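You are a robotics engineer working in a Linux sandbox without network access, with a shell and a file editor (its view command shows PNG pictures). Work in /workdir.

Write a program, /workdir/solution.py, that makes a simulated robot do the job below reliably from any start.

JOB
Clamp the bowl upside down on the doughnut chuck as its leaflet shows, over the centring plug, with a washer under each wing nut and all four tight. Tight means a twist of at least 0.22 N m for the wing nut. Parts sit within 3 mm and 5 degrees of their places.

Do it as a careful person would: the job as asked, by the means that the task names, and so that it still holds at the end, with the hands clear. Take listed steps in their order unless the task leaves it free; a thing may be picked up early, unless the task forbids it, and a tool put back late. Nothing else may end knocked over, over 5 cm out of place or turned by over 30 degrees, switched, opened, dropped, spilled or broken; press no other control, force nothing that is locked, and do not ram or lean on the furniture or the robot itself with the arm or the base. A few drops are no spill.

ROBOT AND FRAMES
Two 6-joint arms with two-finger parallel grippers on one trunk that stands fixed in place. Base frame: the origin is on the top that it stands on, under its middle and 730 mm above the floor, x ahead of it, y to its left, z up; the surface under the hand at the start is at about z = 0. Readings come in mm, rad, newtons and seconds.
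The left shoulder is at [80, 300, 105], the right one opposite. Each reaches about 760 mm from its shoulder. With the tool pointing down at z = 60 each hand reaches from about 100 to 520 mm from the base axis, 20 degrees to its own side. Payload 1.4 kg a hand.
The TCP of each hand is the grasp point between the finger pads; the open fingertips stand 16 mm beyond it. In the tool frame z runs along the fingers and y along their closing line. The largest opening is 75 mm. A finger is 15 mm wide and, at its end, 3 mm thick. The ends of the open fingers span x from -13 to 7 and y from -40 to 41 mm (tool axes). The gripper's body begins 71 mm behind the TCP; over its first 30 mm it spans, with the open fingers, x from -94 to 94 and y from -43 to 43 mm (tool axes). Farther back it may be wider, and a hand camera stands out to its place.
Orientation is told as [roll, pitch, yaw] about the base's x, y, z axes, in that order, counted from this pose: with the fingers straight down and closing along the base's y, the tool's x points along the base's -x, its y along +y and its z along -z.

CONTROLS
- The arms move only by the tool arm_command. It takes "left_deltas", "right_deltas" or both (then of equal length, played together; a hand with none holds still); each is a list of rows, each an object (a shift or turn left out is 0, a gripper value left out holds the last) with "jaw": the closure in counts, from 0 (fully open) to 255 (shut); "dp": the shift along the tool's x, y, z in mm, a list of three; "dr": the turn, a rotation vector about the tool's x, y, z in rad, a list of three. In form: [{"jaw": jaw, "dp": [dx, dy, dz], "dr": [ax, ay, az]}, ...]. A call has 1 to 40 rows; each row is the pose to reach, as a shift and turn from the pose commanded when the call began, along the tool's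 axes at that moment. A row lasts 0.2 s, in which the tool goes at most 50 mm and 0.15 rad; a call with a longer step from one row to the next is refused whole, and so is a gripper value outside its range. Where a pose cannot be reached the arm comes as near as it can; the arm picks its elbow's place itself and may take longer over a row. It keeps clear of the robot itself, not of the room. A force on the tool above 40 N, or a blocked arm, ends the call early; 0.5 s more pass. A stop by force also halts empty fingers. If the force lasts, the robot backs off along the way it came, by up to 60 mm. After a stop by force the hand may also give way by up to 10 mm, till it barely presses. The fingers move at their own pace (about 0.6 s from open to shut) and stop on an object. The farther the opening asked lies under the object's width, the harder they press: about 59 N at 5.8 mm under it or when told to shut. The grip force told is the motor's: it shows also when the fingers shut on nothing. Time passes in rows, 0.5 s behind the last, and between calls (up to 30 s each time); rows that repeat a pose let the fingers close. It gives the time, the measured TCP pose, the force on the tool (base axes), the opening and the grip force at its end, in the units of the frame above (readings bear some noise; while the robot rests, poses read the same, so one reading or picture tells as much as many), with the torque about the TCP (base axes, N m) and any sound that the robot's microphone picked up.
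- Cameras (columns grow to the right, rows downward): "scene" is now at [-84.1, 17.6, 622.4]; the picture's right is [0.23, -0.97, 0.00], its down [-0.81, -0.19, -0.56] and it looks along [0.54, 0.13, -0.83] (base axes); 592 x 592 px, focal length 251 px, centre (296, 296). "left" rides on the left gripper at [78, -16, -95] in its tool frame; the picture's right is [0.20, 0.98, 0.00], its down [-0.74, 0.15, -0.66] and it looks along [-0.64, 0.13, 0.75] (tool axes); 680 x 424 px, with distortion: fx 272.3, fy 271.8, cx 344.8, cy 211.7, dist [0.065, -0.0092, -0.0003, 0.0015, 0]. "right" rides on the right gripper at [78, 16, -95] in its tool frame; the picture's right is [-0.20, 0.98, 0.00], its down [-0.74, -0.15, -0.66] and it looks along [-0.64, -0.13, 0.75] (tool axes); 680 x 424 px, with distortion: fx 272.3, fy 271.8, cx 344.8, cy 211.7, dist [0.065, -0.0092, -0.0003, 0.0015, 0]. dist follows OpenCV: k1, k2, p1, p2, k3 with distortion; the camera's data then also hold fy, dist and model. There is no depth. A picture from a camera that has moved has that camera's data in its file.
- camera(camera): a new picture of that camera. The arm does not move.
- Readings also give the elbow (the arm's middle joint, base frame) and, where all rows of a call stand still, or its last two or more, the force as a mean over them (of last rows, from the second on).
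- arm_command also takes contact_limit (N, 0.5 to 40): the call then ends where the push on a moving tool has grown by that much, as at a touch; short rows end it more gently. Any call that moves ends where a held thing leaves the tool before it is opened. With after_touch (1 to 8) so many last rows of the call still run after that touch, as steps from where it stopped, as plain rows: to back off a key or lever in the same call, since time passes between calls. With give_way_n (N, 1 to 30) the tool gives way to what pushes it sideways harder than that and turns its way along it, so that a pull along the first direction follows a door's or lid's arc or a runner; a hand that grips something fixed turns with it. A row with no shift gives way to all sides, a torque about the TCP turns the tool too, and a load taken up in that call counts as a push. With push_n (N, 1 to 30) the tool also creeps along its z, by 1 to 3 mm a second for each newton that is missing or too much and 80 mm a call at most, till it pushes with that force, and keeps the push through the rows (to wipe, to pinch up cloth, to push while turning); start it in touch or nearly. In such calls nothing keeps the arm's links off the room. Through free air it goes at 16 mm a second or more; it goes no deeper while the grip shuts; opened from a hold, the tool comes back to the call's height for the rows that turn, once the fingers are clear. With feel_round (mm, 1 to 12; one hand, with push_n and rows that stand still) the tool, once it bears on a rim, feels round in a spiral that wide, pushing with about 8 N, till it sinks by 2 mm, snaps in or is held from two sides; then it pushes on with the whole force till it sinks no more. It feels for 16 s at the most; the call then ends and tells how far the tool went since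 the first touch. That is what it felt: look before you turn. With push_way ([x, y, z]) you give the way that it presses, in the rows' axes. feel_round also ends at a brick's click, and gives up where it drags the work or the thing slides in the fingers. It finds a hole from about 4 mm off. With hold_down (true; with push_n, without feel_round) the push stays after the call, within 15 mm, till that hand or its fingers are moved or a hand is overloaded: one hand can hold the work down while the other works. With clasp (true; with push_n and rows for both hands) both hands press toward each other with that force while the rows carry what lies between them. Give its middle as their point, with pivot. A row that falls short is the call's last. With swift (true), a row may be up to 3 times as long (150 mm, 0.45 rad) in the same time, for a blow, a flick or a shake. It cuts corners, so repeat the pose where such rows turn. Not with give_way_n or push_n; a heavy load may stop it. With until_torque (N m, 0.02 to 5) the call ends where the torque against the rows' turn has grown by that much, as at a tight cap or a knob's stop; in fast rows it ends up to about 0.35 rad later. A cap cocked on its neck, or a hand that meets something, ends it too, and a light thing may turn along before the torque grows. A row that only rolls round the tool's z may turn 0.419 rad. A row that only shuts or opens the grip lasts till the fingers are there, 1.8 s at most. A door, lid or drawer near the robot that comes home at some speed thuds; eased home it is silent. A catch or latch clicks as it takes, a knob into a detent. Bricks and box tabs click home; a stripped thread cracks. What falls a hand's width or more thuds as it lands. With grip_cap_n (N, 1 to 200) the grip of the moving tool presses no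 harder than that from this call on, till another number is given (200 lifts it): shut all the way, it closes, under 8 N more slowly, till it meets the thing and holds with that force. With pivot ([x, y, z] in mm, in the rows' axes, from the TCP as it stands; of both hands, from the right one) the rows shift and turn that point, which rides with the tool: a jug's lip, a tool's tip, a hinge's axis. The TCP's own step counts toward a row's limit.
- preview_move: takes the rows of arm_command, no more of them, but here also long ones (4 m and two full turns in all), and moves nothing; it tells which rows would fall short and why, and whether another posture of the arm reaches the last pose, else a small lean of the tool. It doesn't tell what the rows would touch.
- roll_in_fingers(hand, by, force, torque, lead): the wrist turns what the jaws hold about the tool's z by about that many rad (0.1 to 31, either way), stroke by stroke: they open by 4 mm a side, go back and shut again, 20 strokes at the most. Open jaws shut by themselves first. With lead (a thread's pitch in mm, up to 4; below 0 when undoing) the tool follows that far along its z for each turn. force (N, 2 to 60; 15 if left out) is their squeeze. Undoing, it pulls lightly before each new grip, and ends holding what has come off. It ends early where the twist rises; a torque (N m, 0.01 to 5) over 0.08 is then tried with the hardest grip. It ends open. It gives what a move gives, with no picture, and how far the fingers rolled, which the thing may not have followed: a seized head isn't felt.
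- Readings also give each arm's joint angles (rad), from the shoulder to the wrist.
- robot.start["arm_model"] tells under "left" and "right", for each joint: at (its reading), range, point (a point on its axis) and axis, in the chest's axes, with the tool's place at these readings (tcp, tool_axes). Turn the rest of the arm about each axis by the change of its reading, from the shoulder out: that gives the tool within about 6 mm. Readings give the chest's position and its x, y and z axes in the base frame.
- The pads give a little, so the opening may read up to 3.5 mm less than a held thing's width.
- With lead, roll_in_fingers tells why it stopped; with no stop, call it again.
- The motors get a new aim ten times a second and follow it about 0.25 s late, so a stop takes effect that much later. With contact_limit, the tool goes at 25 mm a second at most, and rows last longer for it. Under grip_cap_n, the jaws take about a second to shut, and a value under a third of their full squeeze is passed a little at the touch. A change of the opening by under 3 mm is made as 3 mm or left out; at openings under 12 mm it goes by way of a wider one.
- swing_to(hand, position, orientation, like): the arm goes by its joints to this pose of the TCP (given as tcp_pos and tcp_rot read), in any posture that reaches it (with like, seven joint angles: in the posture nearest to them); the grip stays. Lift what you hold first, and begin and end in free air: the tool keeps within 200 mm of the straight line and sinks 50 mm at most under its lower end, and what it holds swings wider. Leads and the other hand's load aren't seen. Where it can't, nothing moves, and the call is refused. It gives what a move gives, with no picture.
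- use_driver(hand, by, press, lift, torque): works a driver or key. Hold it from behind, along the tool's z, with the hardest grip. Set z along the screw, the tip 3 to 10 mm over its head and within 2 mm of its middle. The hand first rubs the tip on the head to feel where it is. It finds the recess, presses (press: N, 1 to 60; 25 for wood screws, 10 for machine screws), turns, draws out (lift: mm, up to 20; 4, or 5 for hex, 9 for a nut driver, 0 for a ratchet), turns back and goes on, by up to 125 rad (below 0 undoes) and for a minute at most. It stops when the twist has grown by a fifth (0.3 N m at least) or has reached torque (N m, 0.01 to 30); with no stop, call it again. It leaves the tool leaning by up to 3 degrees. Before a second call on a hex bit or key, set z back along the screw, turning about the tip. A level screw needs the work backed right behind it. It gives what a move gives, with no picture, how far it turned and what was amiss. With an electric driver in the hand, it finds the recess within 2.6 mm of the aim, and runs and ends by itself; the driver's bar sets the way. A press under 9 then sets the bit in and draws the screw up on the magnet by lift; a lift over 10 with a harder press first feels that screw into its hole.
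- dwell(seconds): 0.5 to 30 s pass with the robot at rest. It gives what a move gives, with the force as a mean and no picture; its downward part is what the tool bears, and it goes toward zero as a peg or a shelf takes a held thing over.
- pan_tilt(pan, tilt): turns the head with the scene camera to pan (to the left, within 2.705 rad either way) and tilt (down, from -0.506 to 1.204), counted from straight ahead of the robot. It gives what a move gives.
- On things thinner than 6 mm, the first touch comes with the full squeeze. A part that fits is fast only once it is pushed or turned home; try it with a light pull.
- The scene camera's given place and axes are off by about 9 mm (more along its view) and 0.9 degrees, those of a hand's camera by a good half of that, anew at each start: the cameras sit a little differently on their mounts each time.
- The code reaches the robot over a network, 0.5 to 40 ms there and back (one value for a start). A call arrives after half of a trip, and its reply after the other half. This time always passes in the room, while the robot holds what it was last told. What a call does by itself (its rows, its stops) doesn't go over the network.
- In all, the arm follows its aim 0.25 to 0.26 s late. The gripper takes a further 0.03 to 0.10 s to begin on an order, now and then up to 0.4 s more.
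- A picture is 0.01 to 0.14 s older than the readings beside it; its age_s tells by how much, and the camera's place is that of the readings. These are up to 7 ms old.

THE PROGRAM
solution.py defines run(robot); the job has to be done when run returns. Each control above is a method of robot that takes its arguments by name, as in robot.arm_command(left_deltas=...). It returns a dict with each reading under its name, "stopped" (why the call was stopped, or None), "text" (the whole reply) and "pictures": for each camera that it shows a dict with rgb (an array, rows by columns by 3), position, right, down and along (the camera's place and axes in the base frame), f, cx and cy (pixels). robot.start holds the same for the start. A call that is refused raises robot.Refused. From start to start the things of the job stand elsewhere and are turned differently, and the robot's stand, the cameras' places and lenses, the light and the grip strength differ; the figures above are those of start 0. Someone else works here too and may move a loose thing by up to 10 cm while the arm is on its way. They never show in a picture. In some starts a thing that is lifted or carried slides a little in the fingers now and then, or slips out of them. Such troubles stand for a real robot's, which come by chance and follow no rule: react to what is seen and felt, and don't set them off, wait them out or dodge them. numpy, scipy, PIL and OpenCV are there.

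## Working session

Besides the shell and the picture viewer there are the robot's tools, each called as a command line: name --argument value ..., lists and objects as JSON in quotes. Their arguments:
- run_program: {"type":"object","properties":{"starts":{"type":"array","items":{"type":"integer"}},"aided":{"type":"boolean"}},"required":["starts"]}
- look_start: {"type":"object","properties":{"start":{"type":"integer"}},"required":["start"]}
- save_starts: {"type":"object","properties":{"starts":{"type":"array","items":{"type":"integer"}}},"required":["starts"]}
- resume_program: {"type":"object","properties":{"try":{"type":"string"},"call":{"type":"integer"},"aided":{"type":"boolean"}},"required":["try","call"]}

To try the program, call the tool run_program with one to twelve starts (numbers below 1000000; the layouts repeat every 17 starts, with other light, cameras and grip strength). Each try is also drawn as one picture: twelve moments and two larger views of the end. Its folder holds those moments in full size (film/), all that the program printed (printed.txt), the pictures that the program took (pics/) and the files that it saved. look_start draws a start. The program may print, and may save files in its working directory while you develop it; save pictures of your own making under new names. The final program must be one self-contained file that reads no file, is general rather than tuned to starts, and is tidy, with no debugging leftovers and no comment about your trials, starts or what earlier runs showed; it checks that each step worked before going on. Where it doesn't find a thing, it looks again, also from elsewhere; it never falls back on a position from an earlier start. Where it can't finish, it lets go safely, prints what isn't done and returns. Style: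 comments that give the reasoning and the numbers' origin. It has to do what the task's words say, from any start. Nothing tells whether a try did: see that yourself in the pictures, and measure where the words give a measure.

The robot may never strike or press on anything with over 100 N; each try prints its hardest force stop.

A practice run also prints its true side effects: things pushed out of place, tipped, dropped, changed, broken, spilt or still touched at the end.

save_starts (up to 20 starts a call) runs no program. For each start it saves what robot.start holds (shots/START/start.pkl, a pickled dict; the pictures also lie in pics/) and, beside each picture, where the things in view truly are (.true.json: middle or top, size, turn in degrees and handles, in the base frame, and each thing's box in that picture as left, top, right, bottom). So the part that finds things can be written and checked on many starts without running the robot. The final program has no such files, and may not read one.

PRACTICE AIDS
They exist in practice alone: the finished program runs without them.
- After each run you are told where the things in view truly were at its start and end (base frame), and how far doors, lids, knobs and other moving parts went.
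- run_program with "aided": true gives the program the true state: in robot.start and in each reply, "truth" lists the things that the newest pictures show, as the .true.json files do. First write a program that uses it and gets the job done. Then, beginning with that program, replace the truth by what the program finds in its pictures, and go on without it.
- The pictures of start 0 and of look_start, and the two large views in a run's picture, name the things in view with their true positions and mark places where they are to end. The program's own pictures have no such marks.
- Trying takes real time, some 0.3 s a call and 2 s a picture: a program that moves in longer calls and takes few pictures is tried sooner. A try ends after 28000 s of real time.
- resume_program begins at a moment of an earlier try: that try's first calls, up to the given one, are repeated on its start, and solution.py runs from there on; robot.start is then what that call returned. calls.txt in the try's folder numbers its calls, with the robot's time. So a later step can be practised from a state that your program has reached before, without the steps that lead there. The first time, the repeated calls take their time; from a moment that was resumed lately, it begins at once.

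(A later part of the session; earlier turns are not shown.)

```bash
cd /workdir && wc -l src/*.py && cat build.py && cat harness.py && cat solution.py
```

```text
   187 src/a_base.py
   117 src/b_shapes.py
   118 src/c_space.py
   176 src/d_arm.py
   127 src/e_parts.py
   128 src/f_bench.py
   175 src/g_sight.py
   116 src/h_calib.py
   115 src/i_look.py
   233 src/j_survey.py
   106 src/k_plan.py
   124 src/l_hands.py
    97 src/m_job.py
    79 src/n_nuts.py
    25 src/o_run.py
  1923 total
import glob,sys
src=''.join(open(f).read() for f in sorted(glob.glob('/workdir/src/*.py')))
open('/workdir/lib.py','w').write(src)
if 'final' in sys.argv: open('/workdir/solution.py','w').write(src)
"""Development wrapper: counts calls, checkpoints state, draws fits, compares with the truth."""
import types,sys,os,time,pickle,io,traceback; sys.path.insert(0,'/workdir')
import lib; from vis import *
cv2.setNumThreads(1)
NAMED={k:v for k,v in vars(lib).items() if isinstance(v,Kind)}
class Rec:
    def __init__(s,robot,n=0): s._r=robot;s.start=robot.start;s.n=n;s.last=robot.start;s.Refused=robot.Refused;s.truth=[];s.pic=None;s.t=0
    def __getattr__(s,name):
        if name.startswith('_'): raise AttributeError
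        def f(**k):
            r=getattr(s._r,name)(**k);s.n+=1;s.t=r.get('time_s',s.t)
            if 'left_tcp_pos' in r: s.last=r
            if name=='camera': s.pic=r['pictures'][k['camera']];s.truth=r.get('truth',[])
            x=[l for l in r['text'].split('\n') if l and not l.startswith(('left_','right_','chest','head','time_s','stops so')) and 'joints allow' not in l]
            if name!='camera' and x: log('  >',x,r.get('left_joint angles'),r.get('right_joint angles'))
            return r
        return f
RB=None
def log(*a):
    with open('log.txt','a') as f: print(RB.n if RB else '',*a,file=f)
def say(*a): log(*a); print(RB.n,*a)
class Pk(pickle.Pickler):
    def persistent_id(s,o):
        if isinstance(o,Rec): return 'robot'
        if isinstance(o,Kind): return next(k for k,v in NAMED.items() if v is o)
        if o is FLAT: return 'FLAT'
def save(job,path):
    with open(path,'wb') as f: Pk(f).dump(job)
def restore(path,robot=None):
    class U(pickle.Unpickler):
        def persistent_load(s,i): return robot if i=='robot' else getattr(lib,i)
    return U(open(path,'rb')).load()
def centre(t): return apply(t.pose,[[0,0,next((h for k,h in KINDS.values() if k is t.kind),0)]])[0]
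def versus(t,truth):
    c=[u for u in truth if KINDS.get(u['name'],(0,))[0] is t.kind]
    if not c: return None
    u=min(c,key=lambda u:np.linalg.norm(centre(t)-u['centre'])); return centre(t)-u['centre'],u
def wrapm(cls,name,before=None,after=None):
    f=getattr(cls,name)
    def g(s,*a,**k):
        if before: before(s,*a,**k)
        r=f(s,*a,**k)
        if after: after(s,r,*a,**k)
        return r
    setattr(cls,name,g)
def hook(robot,n=0):
    global RB; RB=Rec(robot,n); os.makedirs('st',exist_ok=True)
    def shot_before(s,arm=None): s._state=None
    def looked(s,shot,arm=None):
        im=bgr(RB.pic,2)
        for t in s.things:
            if t in shot.fits: draw(im,shot.view,t.kind,shot.fits[t].pose,s.blockers(shot,t),sc=2,n=300)
            elif t.misses: draw(im,shot.view,t.kind,inv(s.camera(shot))@t.pose,s.blockers(shot,t),(0,0,255),sc=2,n=100)
        cv2.imwrite(f'st/{RB.n:04d}.jpg',im[::-1,::-1] if arm else im,[1,80])
        log('look',shot.eye.name,*[f'{t.kind.name[:5]} {f.merit:.2f}' for t,f in shot.fits.items()],'| miss',*[t.kind.name[:5] for t in s.things if t.misses])
    wrapm(Survey,'look',after=looked)
    def preshoot(s,arm=None): pickle.dump(None,io.BytesIO()); save(s,'st/tmp.pkl')
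    def shotdone(s,shot,arm=None): os.rename('st/tmp.pkl',f'st/{RB.n:04d}.pkl'); pickle.dump((pack(RB.pic),RB.truth),open(f'st/{RB.n:04d}.pic','wb'))
    wrapm(Lookout,'shoot',preshoot,shotdone)
    wrapm(Survey,'adopt',after=lambda s,t,shot,kind,fit:log('adopt',kind.name,f'{fit.merit:.2f}',centre(t)))
    wrapm(Survey,'lose',before=lambda s,t:say('lose',t.kind.name,centre(t)))
    wrapm(Survey,'find',before=lambda s,k:log('find',k.name))
    wrapm(Survey,'search_further',before=lambda s,k:log('search',k.name))
    wrapm(Survey,'look_closely',before=lambda s,k,p,*a:log('close look',k.name,place(p)))
    def P(T): return f'{place(T)} lean {180-tilt_of(T)/DEG:.0f}'
    def planned(s,leg,things,g): log('plan',leg.arm.side,leg.thing.kind.name,P(leg.thing.pose@leg.take@leg.grasp),'w',leg.width,'->',None if leg.put is None else (P(leg.put@leg.grasp),f'tilt {tilt_of(leg.put)/DEG:.0f}'))
    wrapm(Planner,'plan',after=planned)
    wrapm(Arm,'shut',after=lambda a,r,f:log('shut',r,a.squeeze,P(a.pose)))
    wrapm(Arm,'settle',before=lambda a,*x,**k:setattr(a,'_n',RB.n),after=lambda a,r,*x,**k:log(f'settle {r:.2f} in {RB.n-a._n}'))
    def inhand(s,shot,arm):
        d=gap(arm._h,arm.hold); u=types.SimpleNamespace(kind=arm.held,pose=arm.pose@arm.hold); v=versus(u,RB.truth)
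        log('in hand',d[:3],d[3:]/DEG,'vs truth',v and v[0]); path=f'st/{RB.n:04d}.jpg'; im=np.ascontiguousarray(cv2.imread(path)[::-1,::-1])
        draw(im,shot.view,arm.held,inv(shot.eye.on_tool(arm.errors))@arm.hold,shot.robot[:1],(255,255,0),2,300); cv2.imwrite(path,im[::-1,::-1],[1,80])
    wrapm(Hands,'look_in_hand',before=lambda s,a:setattr(a,'_h',a.hold.copy()),after=inhand)
    wrapm(Job,'lower',after=lambda s,r,a,t,h:log(f'lower to {h} stays {r:.1f}',a.exerted(place(a.hold))))
    def seated(s,r,kind,at=0):
        t=s.things[-1]; v=versus(t,RB.truth); say('seated',kind.name,place(inv(s.chuck.pose)@t.pose),f'tilt {tilt_of(t.pose)/DEG:.1f}',v and (v[0],v[1]['tilt']))
    wrapm(Job,'seat',after=seated)
    return RB
class Replay:
    """Stands in for the robot at a stored shot."""
    def __init__(s,run,n): s.pic,s.truth=pickle.load(open(f'/workdir/runs/{run}/st/{n:04d}.pic','rb')); s.pic=unpack(s.pic)
    def camera(s,camera): return {'pictures':{camera:s.pic}}
def at_shot(run,n):
    r=Replay(run,n); j=restore(f'/workdir/runs/{run}/st/{n:04d}.pkl',r); out=[a for a in j.arms.values() if np.abs(a.q-PARKED).max()>.1]
    return j,(out[0] if out and r.pic['rgb'].shape[0]!=592 else None),r
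def mark(j,tag=''): save(j,f'st/mark{RB.n}.pkl'); say('MARK',tag,f'robot {RB.t:.0f}s')
def resume(robot,run,n):
    rb=hook(robot,n); j=restore(f'/workdir/runs/{run}/st/mark{n}.pkl',rb); l,r=j.arms.values(); l.other,r.other=r,l; return j
_init=Setback.__init__
def _si(s,*a): _init(s,*a); RB and say('SETBACK',str(a[0])[:90])
Setback.__init__=_si
PLAYS=[]
def _pb(a,postures,*x,**k): a._b=(a.q.copy(),a.aim.copy())
def _pa(a,r,postures,*x,**k):
    if RB: pickle.dump((RB.n,a.side,*a._b,np.array(postures)[-2:],a.aim.copy(),a.q.copy(),a.strain(a.q),sys._getframe(2).f_code.co_name),open('plays.pkl','ab'))
wrapm(Arm,'play',_pb,_pa)
def plays(run):
    f=open(f'/workdir/runs/{run}/plays.pkl','rb'); out=[]
    while f.peek(1): out.append(pickle.load(f))
    return out
import sys; sys.path.insert(0,'/workdir')
from harness import *
import harness
def drive(j,nut,height,torque,chunk,squeeze=25):
    j.things.remove(nut); pose=nut.pose; arm=None; tot=0
    while True:
        arm,pose,grasp,n=j.reach_nut(pose,arm,2); w=arm.shut(squeeze)
        arm.hold=inv(grasp); arm.hold[[X,Z],3]=(inv(arm.pose)@pose)[[X,Z],3]; out=[]; left=n*STRIDE
        while left>1e-3:
            a=min(left,chunk if (not out or out[-1][1]<.15) else min(chunk,4*DEG)); pose=j.turn(arm,pose,a); left-=a; tot+=a; e=arm.exerted(place(arm.hold)); lagang=wrap(heading((arm.pose@arm.hold)[:3,0])-heading(pose[:3,0]))
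            out.append((tot/DEG,-e[3],e[2],harness.RB.last[arm.side+'_moment'][2],arm.width))
            if -e[3]>torque or pose[2,3]<height: break
        log(arm.side,n,f'z {pose[2,3]:.2f} w {w}',*[f'{a:.0f}:{t:.2f}' for a,t,*_ in out],'last',np.array(out[-1][2:]))
        done=out[-1][1]>torque or pose[2,3]<height
        if done:
            pose=pose@rot(Z,lagang); arm.follow(arm.posture(pose@inv(arm.hold))); n=j.leave_nut(arm,pose); j.look(arm)
            v=versus(n,harness.RB.truth); say('left at',pose[2,3],f'{tot/DEG:.0f} {out[-1][1]:.2f}',n.pose[2,3],v and (v[1]['centre'],v[1]['yaw']),heading(pose[:3,0])/DEG,[t['tilt'] for t in harness.RB.truth if 'ring' in t['name']]); return n
        arm.open(52)
def run(robot):
    j=resume(robot,'029_start18',353); 
    try:
        nuts=[t for t in j.all_of(NUT) if t.done]
        for at in STUDS[2:]: nuts.append(j.persist(j.start_nut,at))
        mark(j,'nuts')
        nuts=[drive(j,n,96.5,.2,np.pi) for n in nuts]
        mark(j,'down')
    except Exception: say(traceback.format_exc()[-400:])
```

```bash
cd /workdir && cat src/a_base.py src/c_space.py src/d_arm.py
```

```text
"""Clamp a bowl on a doughnut chuck: plug, bowl, ring, four washers, four wing nuts.

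Lengths are in mm, angles in rad, forces in N; a pose is a 4x4 matrix in the robot's base frame.
"""
import collections
import contextlib
import functools
import itertools
import re

import cv2
import numpy as np
from scipy.linalg import block_diag
from scipy.ndimage import median_filter, uniform_filter
from scipy.spatial import ConvexHull
from scipy.spatial.transform import Rotation

DEG = np.pi / 180
X, Y, Z = 0, 1, 2
UP = np.array([0.0, 0.0, 1.0])


class Setback(Exception):
    """A step did not work out; it can be tried again after a fresh look."""


# ---------------------------------------------------------------- poses

def unit(v):
    return v / np.maximum(np.linalg.norm(v, axis=-1, keepdims=True), 1e-12)


def wrap(angle, period=2 * np.pi):
    return (angle + period / 2) % period - period / 2


def rot(axis, angle):
    """Turn about a coordinate axis; an array of angles gives an array of poses."""
    i, j = (axis + 1) % 3, (axis + 2) % 3
    T = np.zeros(np.shape(angle) + (4, 4))
    T[..., axis, axis] = T[..., 3, 3] = 1
    T[..., i, i] = T[..., j, j] = np.cos(angle)
    T[..., j, i] = np.sin(angle)
    T[..., i, j] = -T[..., j, i]
    return T


def shift(x=0.0, y=0.0, z=0.0):
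    T = np.zeros(np.broadcast(x, y, z).shape + (4, 4)) + np.eye(4)
    T[..., 0, 3], T[..., 1, 3], T[..., 2, 3] = x, y, z
    return T


def nudge(step):
    """Pose of a step [shift, rotation vector]."""
    step = np.asarray(step, float)
    T = shift(step[..., 0], step[..., 1], step[..., 2])
    T[..., :3, :3] = Rotation.from_rotvec(step[..., 3:].reshape(-1, 3)).as_matrix().reshape(T[..., :3, :3].shape)
    return T


def step_of(T):
    """Inverse of nudge."""
    turn = Rotation.from_matrix(T[..., :3, :3].reshape(-1, 3, 3)).as_rotvec()
    return np.concatenate([T[..., :3, 3], turn.reshape(T[..., :3, 3].shape)], axis=-1)


def gap(A, B):
    """Shift and turn that take A to B, along the base's axes."""
    return np.r_[B[:3, 3] - A[:3, 3], Rotation.from_matrix(B[:3, :3] @ A[:3, :3].T).as_rotvec()]


def moved(T, step):
    """T after such a shift and turn."""
    out = nudge(step) @ T
    out[:3, 3] = T[:3, 3] + step[:3]
    return out


def inv(T):
    return np.linalg.inv(T)


def place(T):
    return T[..., :3, 3]


def apply(T, points):
    return np.asarray(points, float) @ np.swapaxes(T[..., :3, :3], -1, -2) + T[..., None, :3, 3]


def heading(v):
    return np.arctan2(v[..., 1], v[..., 0])


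def tilt_of(T):
    return np.arccos(np.clip(T[..., 2, 2], -1, 1))


def level(T):
    """The upright pose with the same place and heading."""
    return shift(*place(T)) @ rot(Z, heading(T[:3, X]))


def between(A, B, count):
    """Poses on the straight way from A (left out) to B."""
    step = step_of(inv(A) @ B)
    return A @ nudge(np.linspace(0, 1, count + 1)[1:, None] * step)


def pointing(yaw, lean=0.0, side=0.0):
    """Tool axes: fingers down, then leaning outward along the yaw, and sideways."""
    return rot(Z, yaw) @ rot(Y, -np.asarray(lean)) @ rot(X, side) @ rot(Y, np.pi)


# ---------------------------------------------------------------- kinematics

# Link offsets, joint axes and ranges as robot.start["arm_model"] gives them, with all six
# angles counted the same way on both arms.
LINKS = [((0, 0, 0), Z), ((20, 0, 0), Y), ((0, 0, 264), Y), ((-60, 0, 245), Y), ((0, 0, 74), X), ((0, 0, 0), Z)]
FLANGE_TO_TCP = shift(44, 0, 166.3)
SHOULDER = {"left": shift(60, 300, 105), "right": shift(60, -300, 105)}
UPPER_ARM, FOREARM, ELBOW_BEND = 264.0, np.hypot(60, 245), np.arctan2(60, 245)
# The first joint is kept to the half in front; the elbow is kept off the stretched arm.
LOWEST = np.array([-2.5, -1.536, ELBOW_BEND + 0.12, -1.536, -1.536, -2.059])
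HIGHEST = np.array([2.5, 2.059, 3.054, 1.536, 1.536, 2.059])


def frames(side, q):
    """Poses of the six links and, last, of the TCP; q may be an array of postures."""
    T, out = SHOULDER[side], []
    for j, (offset, axis) in enumerate(LINKS):
        T = T @ shift(*offset) @ rot(axis, q[..., j])
        out.append(T)
    return np.stack(out + [T @ FLANGE_TO_TCP], axis=-3)


def forward(side, q):
    return frames(side, q)[..., 6, :, :]


def inverse(side, T):
    """Joint angles for tool poses, elbow up; NaN beyond reach."""
    W = inv(SHOULDER[side]) @ T @ inv(FLANGE_TO_TCP)
    q0 = heading(place(W))
    W = rot(Z, -q0) @ W
    pitch = np.arctan2(W[..., 0, 2], W[..., 2, 2]) % (2 * np.pi)
    q4 = -np.arcsin(np.clip(W[..., 1, 2], -1, 1))
    q5 = np.arctan2(W[..., 1, 0], W[..., 1, 1])
    r = W[..., 0, 3] - 20 - 74 * np.sin(pitch)
    z = W[..., 2, 3] - 74 * np.cos(pitch)
    cosine = (r * r + z * z - UPPER_ARM ** 2 - FOREARM ** 2) / (2 * UPPER_ARM * FOREARM)
    bend = np.arccos(np.where(np.abs(cosine) <= 1, cosine, np.nan))
    q1 = np.arctan2(r, z) - np.arctan2(FOREARM * np.sin(bend), UPPER_ARM + FOREARM * np.cos(bend))
    q2 = bend + ELBOW_BEND
    return np.stack([q0, q1, q2, pitch - q1 - q2, q4, q5], axis=-1)


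def joint_axes(F):
    return np.stack([F[..., j, :3, axis] for j, (_, axis) in enumerate(LINKS)], axis=-2)


def jacobian(side, q, point=(0, 0, 0)):
    """Motion [shift, turn] of a point that rides with the tool, per joint."""
    F = frames(side, q)
    axes = joint_axes(F)
    return np.vstack([np.cross(axes, apply(F[6], [point]) - place(F[:6])).T, axes.T])


def room_left(q):
    """How far the nearest joint is from its end; negative beyond reach."""
    return np.nan_to_num(np.minimum(q - LOWEST, HIGHEST - q).min(axis=-1), nan=-1.0)


# Rough link masses (kg) with their link and centre. They only shape the sag; its size is fitted.
MASSES = [(1.2, 1, (0, 0, 132)), (1.0, 2, (-30, 0, 122)), (0.4, 3, (0, 0, 37)), (0.35, 4, (0, 0, 15)),
          (0.7, 5, (4, 0, 76))]


def weight_torque(side, q):
    """What the arm's own weight asks of each joint, in N m."""
    F = frames(side, q)
    axes, torque = joint_axes(F), np.zeros(np.shape(q))
    for mass, link, centre in MASSES:
        lever = apply(F[..., link, :, :], [centre]) - place(F[..., :link + 1, :, :])
        torque[..., :link + 1] += (axes[..., :link + 1, :] * np.cross(lever, -9.81e-3 * mass * UP)).sum(-1)
    return torque


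# ---------------------------------------------------------------- room to move

def crate(low, high, T=np.eye(4), bore=None):
    """An obstacle: the box between two corners in the frame T or, given a bore, the upright tube in that box."""
    low, high = np.array(low, float), np.array(high, float)
    return inv(T @ shift(*(low + high) / 2)), (high - low) / 2, bore


def drum(radius, bottom, top, T=np.eye(4), bore=0.0):
    return crate((-radius, -radius, bottom), (radius, radius, top), T, bore)


def distance_to(obstacles, points):
    """Distance from each point to the nearest obstacle, negative inside."""
    nearest = np.full(points.shape[:-1], 1e3, np.float32)
    points = np.moveaxis(points, -1, 0).astype(np.float32)
    for to_local, half, bore in obstacles:
        x, y, z = np.tensordot(to_local[:3, :3].astype(np.float32), points, 1)
        x, y, z = x + float(to_local[0, 3]), y + float(to_local[1, 3]), z + float(to_local[2, 3])
        if bore is None:
            out = [np.abs(x) - float(half[0]), np.abs(y) - float(half[1])]
        else:
            radius = np.sqrt(x * x + y * y)
            out = [np.maximum(radius - float(half[0]), (bore or -1e3) - radius)]
        out.append(np.abs(z) - float(half[2]))
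        inside = np.minimum(np.maximum.reduce(out), 0)
        np.minimum(nearest, np.sqrt(sum(np.maximum(o, 0) ** 2 for o in out)) + inside, out=nearest)
    return nearest


def beads(start, end, radius):
    """Overlapping balls [x, y, z, radius] along a line."""
    count = int(np.linalg.norm(np.subtract(end, start)) / max(1.2 * radius, 3.5)) + 2
    return np.c_[np.linspace(start, end, count), np.full(count, radius)]


# The hand as the cameras show it, in the tool's frame. A finger is a wedge: its straight edge
# faces the camera, its sloping edge runs back to the gripper's body, and it thickens on the way.
TIP = 16.3
FINGER_EDGE = 5.0
FINGER_SLOPE = [(-62, -94), (-46, -88), (-41, -66), (-31, -51), (-13, -33), (TIP, -5)]
FINGER_THICKNESS = [(-55, 26), (-51, 21), (0, 6), (TIP, 3)]
CAMERA_PLACE = {"left": (78, -16, -95), "right": (78, 16, -95)}


def finger_balls():
    rows = []
    for z in (TIP - 1.6, 11, 6, 0, -8, -18, -30, -43, -56):
        r = np.interp(z, *np.transpose(FINGER_THICKNESS)) / 2
        rows.append(beads((FINGER_EDGE - r, r, z), (np.interp(z, *np.transpose(FINGER_SLOPE)) + r, r, z), r))
    return np.vstack(rows)


FINGER_BALLS = finger_balls()
LINK_BALLS = {1: beads((0, 0, 140), (0, 0, 264), 48), 2: beads((-60, 0, 20), (-60, 0, 245), 42),
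              3: beads((0, 0, 37), (0, 0, 74), 42)}


def hand_balls(side, opening):
    finger = FINGER_BALLS + [0, opening / 2, 0, 0]
    camera = np.add(CAMERA_PLACE[side], (6, 0, -7))
    body = [beads((x, -46, -74), (x, 46, -74), 15) for x in (-80, -56, -32, -8)]
    return np.vstack([finger, finger * [1, -1, 1, 1], *body, beads((-44, 0, -105), (-44, 0, -140), 33),
                      beads((0, 0, -110), camera, 13), [[*camera, 20]]])


def arm_balls(side, F, opening, load=None):
    """Centres and radii of the balls that fill an arm, its hand and what it holds."""
    tool = hand_balls(side, opening)
    groups = {**LINK_BALLS, 6: tool if load is None else np.vstack([tool, load])}
    return (np.concatenate([apply(F[..., link, :, :], balls[:, :3]) for link, balls in groups.items()], axis=-2),
            np.concatenate([balls[:, 3] for balls in groups.values()]))


def own_clearance(F, centres, radii):
    """Between the hand and the same arm's foot and upper arm. The controller keeps it 58 mm off their axes."""
    hand = slice(sum(map(len, LINK_BALLS.values())), None)
    nearest = []
    for link, low, high in ((0, -105, 0), (1, 0, UPPER_ARM)):
        local = apply(inv(F[..., link, :, :]), centres[..., hand, :])
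        local[..., Z] -= np.clip(local[..., Z], low, high)
        nearest.append((np.linalg.norm(local, axis=-1) - radii[hand]).min(axis=-1) - 58)
    return np.minimum(*nearest)


def connect(start, goal, free, rng):
    """Corners of a way through joint space: direct if it is free, else by two random trees."""
    def reach(a, b):
        way = np.linspace(a, b, int(np.abs(b - a).max() / 0.04) + 2)
        ok = free(way)
        return way[-1] if ok.all() else way[max(np.argmin(ok) - 2, 0)]

    def linked(a, b):
        return np.allclose(reach(a, b), b)

    if linked(start, goal):
        return [start, goal]
    trees = [[[start]], [[goal]]]
    for attempt in range(400):
        # Drawing the upper arm back lifts the hand, so the samples lean that way.
        target = start + rng.random() * (goal - start) + rng.normal(0, 0.15 + attempt / 300, 6) - [0, 0.25, 0.1, 0, 0, 0]
        target = np.clip(target, LOWEST + 0.1, HIGHEST - 0.1)
        ends = []
        for tree in (trees if attempt % 2 else trees[::-1]):
            branch = min(tree, key=lambda b: np.linalg.norm(b[-1] - target))
            ends.append(reach(branch[-1], target))
            tree.append(branch + [ends[-1]])
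            target = ends[-1]
        if np.allclose(*ends):
            corners, way = trees[0][-1] + trees[1][-1][-2::-1], [start]
            at = 0
            while at < len(corners) - 1:
                at = next((k for k in range(len(corners) - 1, at + 1, -1) if linked(corners[at], corners[k])), at + 1)
                way.append(corners[at])
            return way
    raise Setback("no free way for the arm")


# ---------------------------------------------------------------- the arms

# The servos act like springs (N m per rad: torque read over distance from the command), and a
# joint comes to rest about DRAG short of its command.
STIFFNESS = np.array([80.0, 80, 80, 10, 10, 10])
DRAG = np.array([3, 6, 7, 4.5, 4.5, 4.5]) * 1e-3
OPEN = 75.0
DOWNWARD = np.diag([-1.0, 1, -1])  # the tool's axes from which its orientation is counted

# What is fitted anew for each arm: joint offsets, sag per N m of weight, the first joint's backlash,
# the seat of the arm and that of its camera. Guesses and spreads are those of calibrations by camera.
OFFSETS, SAG, SLACK, SEAT, MOUNT = slice(0, 6), slice(6, 10), 10, slice(11, 17), slice(17, 23)
ARM_GUESS = np.r_[0, 0.007, 0, 0, 0, 0, 5e-4, 6e-4, 0.009, 0.016, -0.002, 0, 0, 0, 0, -0.0145, 0, np.zeros(6)]
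ARM_SPREAD = np.r_[0.008, 0.008, 0.01, 0.04, 0.03, 0.045, 4e-4, 4e-4, 0.004, 0.004, 0.001,
                   3, 3, 3, 0.005, 0.006, 1e-5, 4, 3.5, 6, 0.007, 0.007, 0.007]
# The hand is read within millimetres even where the wrist is degrees off, so the seat makes up for
# what the wrist's offsets do to the TCP in a common posture.
WRIST_LEVERS = jacobian("left", np.array([0, 0.44, 1.33, 1.37, 0, 0]))[:3] * [0, 0, 0, 1, 1, 1]


def joint_errors(side, errors, q, slack):
    """True joint angles less the read ones."""
    out = errors[..., OFFSETS] + np.zeros(np.shape(q))
    out[..., 1:5] += errors[..., SAG] * weight_torque(side, q)[..., 1:5]
    out[..., 0] += errors[..., SLACK] * slack
    return out


def seat(side, errors):
    step = errors[..., SEAT].copy()
    step[..., :3] -= errors[..., OFFSETS] @ WRIST_LEVERS.T
    return SHOULDER[side] @ nudge(step) @ inv(SHOULDER[side])


def true_tool(side, errors, q, slack):
    return seat(side, errors) @ forward(side, q + joint_errors(side, errors, q, slack))


class Arm:
    """One arm: its readings, its fitted errors, and moves in true coordinates."""

    def __init__(self, robot, side):
        self.robot, self.side, self.other = robot, side, None
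        self.errors = ARM_GUESS.copy()
        self.slack = 0.0          # which side of its backlash the first joint lies on, -1 to 1
        self.opening = OPEN       # as last asked for
        self.held = None          # the kind of thing in the fingers ...
        self.hold = None          # ... its pose in the tool's frame ...
        self.held_width = 0.0     # ... and what the fingers read on it
        self.read(robot.start)
        self.aim = self.q.copy()  # the posture last commanded
        self.mount = inv(forward(side, self.q)) @ camera_pose(robot.start["pictures"][side])

    def read(self, reply):
        """Take in a reply. Angles read in steps of 0.1 degree, the TCP finer, so they are merged."""
        side = self.side
        a = np.array(reply[side + "_joint angles"], float)
        mirror = -1 if side == "left" else 1
        q = np.array([mirror * a[0], a[1], a[3], a[4], mirror * (a[5] - np.pi / 2), mirror * a[6]])
        told = shift(*reply[side + "_tcp_pos"])
        told[:3, :3] = Rotation.from_euler("xyz", reply[side + "_tcp_rot"]).as_matrix() @ DOWNWARD
        weight = 1 / np.repeat([0.1, 6e-4], 3)
        J = jacobian(side, q) * weight[:, None]
        self.q = q + np.linalg.solve(J.T @ J + np.eye(6) / 8e-4 ** 2, J.T @ (gap(forward(side, q), told) * weight))
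        self.width = reply[side + "_gripper_width"]
        self.squeeze = reply[side + "_finger_force"]

    @property
    def pose(self):
        return true_tool(self.side, self.errors, self.q, self.slack)

    def posture(self, T):
        """The readings at which the tool is truly at T."""
        q = inverse(self.side, inv(seat(self.side, self.errors)) @ T)
        return q - joint_errors(self.side, self.errors, q, 0)

    def links(self, q):
        return seat(self.side, self.errors) @ frames(self.side, q + joint_errors(self.side, self.errors, q, 0))

    def strain(self, q, force=(0, 0, 0), point=(0, 0, 0), torque=(0, 0, 0)):
        """How far the command must lead to carry the load and to exert a force and torque."""
        need = jacobian(self.side, q, point).T @ np.r_[np.multiply(force, 1e-3), torque]
        if self.held is not None:
            need += jacobian(self.side, q, place(self.hold))[Z] * 9.81e-3 * GRIPS[self.held].mass
        return need / STIFFNESS

    def exerted(self, point=(0, 0, 0)):
        """Force at a point of the tool, and torque about the upright, that explain the joints' lag."""
        lag = self.aim - self.q - self.strain(self.q)
        J = jacobian(self.side, self.q, point)[[0, 1, 2, 5]].T * [1e-3, 1e-3, 1e-3, 1]
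        return np.linalg.lstsq(J / (STIFFNESS * DRAG)[:, None], lag / DRAG, rcond=None)[0]

    def play(self, postures, opening=None, pace=1.0, **options):
        """Command postures one after the other, in as many rows and calls as the limits ask for."""
        rows, at = [], self.aim
        for q in np.clip(postures, LOWEST + 0.005, HIGHEST - 0.005):
            for count in itertools.count(1):
                way = np.linspace(at, q, count + 1)
                T = forward(self.side, way)
                steps = np.linalg.norm(step_of(inv(T[:-1]) @ T[1:]).reshape(-1, 2, 3), axis=2)
                if (steps < np.multiply(pace, (46, 0.14))).all():
                    break
            rows.extend(way[1:])
            at = q
        for first in range(0, len(rows), 40):
            part = np.array(rows[first:first + 40])
            steps = step_of(inv(forward(self.side, self.aim)) @ forward(self.side, part))
            deltas = [{"dp": s[:3].tolist(), "dr": s[3:].tolist()} for s in steps]
            if opening is not None:
                deltas[0]["jaw"] = int(round(255 * (1 - opening / OPEN)))
                self.opening = opening
            before = self.q
            reply = self.robot.arm_command(**{self.side + "_deltas": deltas}, **options)
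            self.read(reply)
            self.aim = part[-1]
            trail = self.q[0] - np.r_[before[0], part[:, 0]]
            far = trail[np.abs(trail) > 0.015]
            self.slack = np.sign(far[-1]) if far.size else np.clip(self.slack + trail[0] / 0.002, -1, 1)
            # A row that falls short on the way does no harm, because all rows count from the call's start.
            if reply["stopped"] or re.search(rf"out of reach[^(]*\b{len(part)}\b", reply["text"]):
                # A stop sets the command of both arms to where they are.
                for arm in (self, self.other) if reply["stopped"] else (self,):
                    arm.read(reply)
                    arm.aim = arm.q.copy()
                raise Setback(f"the {self.side} arm stopped short ({reply['stopped'] or 'out of reach'})")

    def follow(self, postures, force=(0, 0, 0), point=(0, 0, 0), **options):
        """Go through postures, leading each joint by its drag and its load."""
        postures = np.atleast_2d(postures)
        if np.isnan(postures).any():
            raise Setback(f"out of the {self.side} arm's reach")
        aims, at = [], self.q
        for q in postures:
            aims.append(q + DRAG * np.clip((q - at) / 0.004, -1, 1) + self.strain(q, force, point))
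            at = q
        self.play(aims, **options)

    def glide(self, T, stride=10.0, **options):
        """Go straight to T, so many mm a row."""
        step = step_of(inv(self.pose) @ T)
        count = int(max(np.linalg.norm(step[:3]) / stride, np.linalg.norm(step[3:]) / 0.12)) + 1
        self.follow(self.posture(between(self.pose, T, count)), **options)

    def settle(self, T, point=(0, 0, 0), within=0.6, height=1.2, angle=0.015, tries=12):
        """Bring a point of the tool to its place in T, in free air. Returns the miss in mm.

        The joints stick and then slip by about 5 mrad, so small corrections cannot be shared out
        among all six. Each try moves only the set of joints that promises the smallest miss.
        """
        weight = 1 / np.array([within, within, height, angle, angle, angle])
        extra = np.zeros(6)
        for attempt in range(tries + 1):
            q = self.q
            miss = gap(self.pose @ shift(*point), T @ shift(*point)) * weight
            if attempt == tries or (np.linalg.norm(miss[:3]) < 1 and np.linalg.norm(miss[3:]) < 1.5):
                return np.linalg.norm(miss[:2]) * within
            J, options = jacobian(self.side, q, point) * weight[:, None], []
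            for chosen in list(itertools.product((False, True), repeat=6))[1:]:
                move = np.linalg.lstsq(J * chosen, miss, rcond=None)[0]
                move = np.sign(move) * np.maximum(np.abs(move), 0.0035) * chosen
                options.append((np.sum((miss - J @ move) ** 2) + np.sum((0.0015 * J * chosen) ** 2), move))
            move = min(options, key=lambda o: o[0])[1]
            extra = np.where(move * extra > 0, extra, 0)
            self.play([q + move + 0.8 * DRAG * np.sign(move) + extra + self.strain(q)])
            extra = np.where(np.abs(self.q - q) > 0.002, 0, extra + 0.002 * np.sign(move))

    def shut(self, force):
        """Close on what is between the fingers; a capped grip takes about a second."""
        self.play([self.aim] * 6, opening=0, grip_cap_n=force)
        return self.width

    def open(self, opening):
        self.held = None
        self.play([self.aim] * 2, opening=opening)
```

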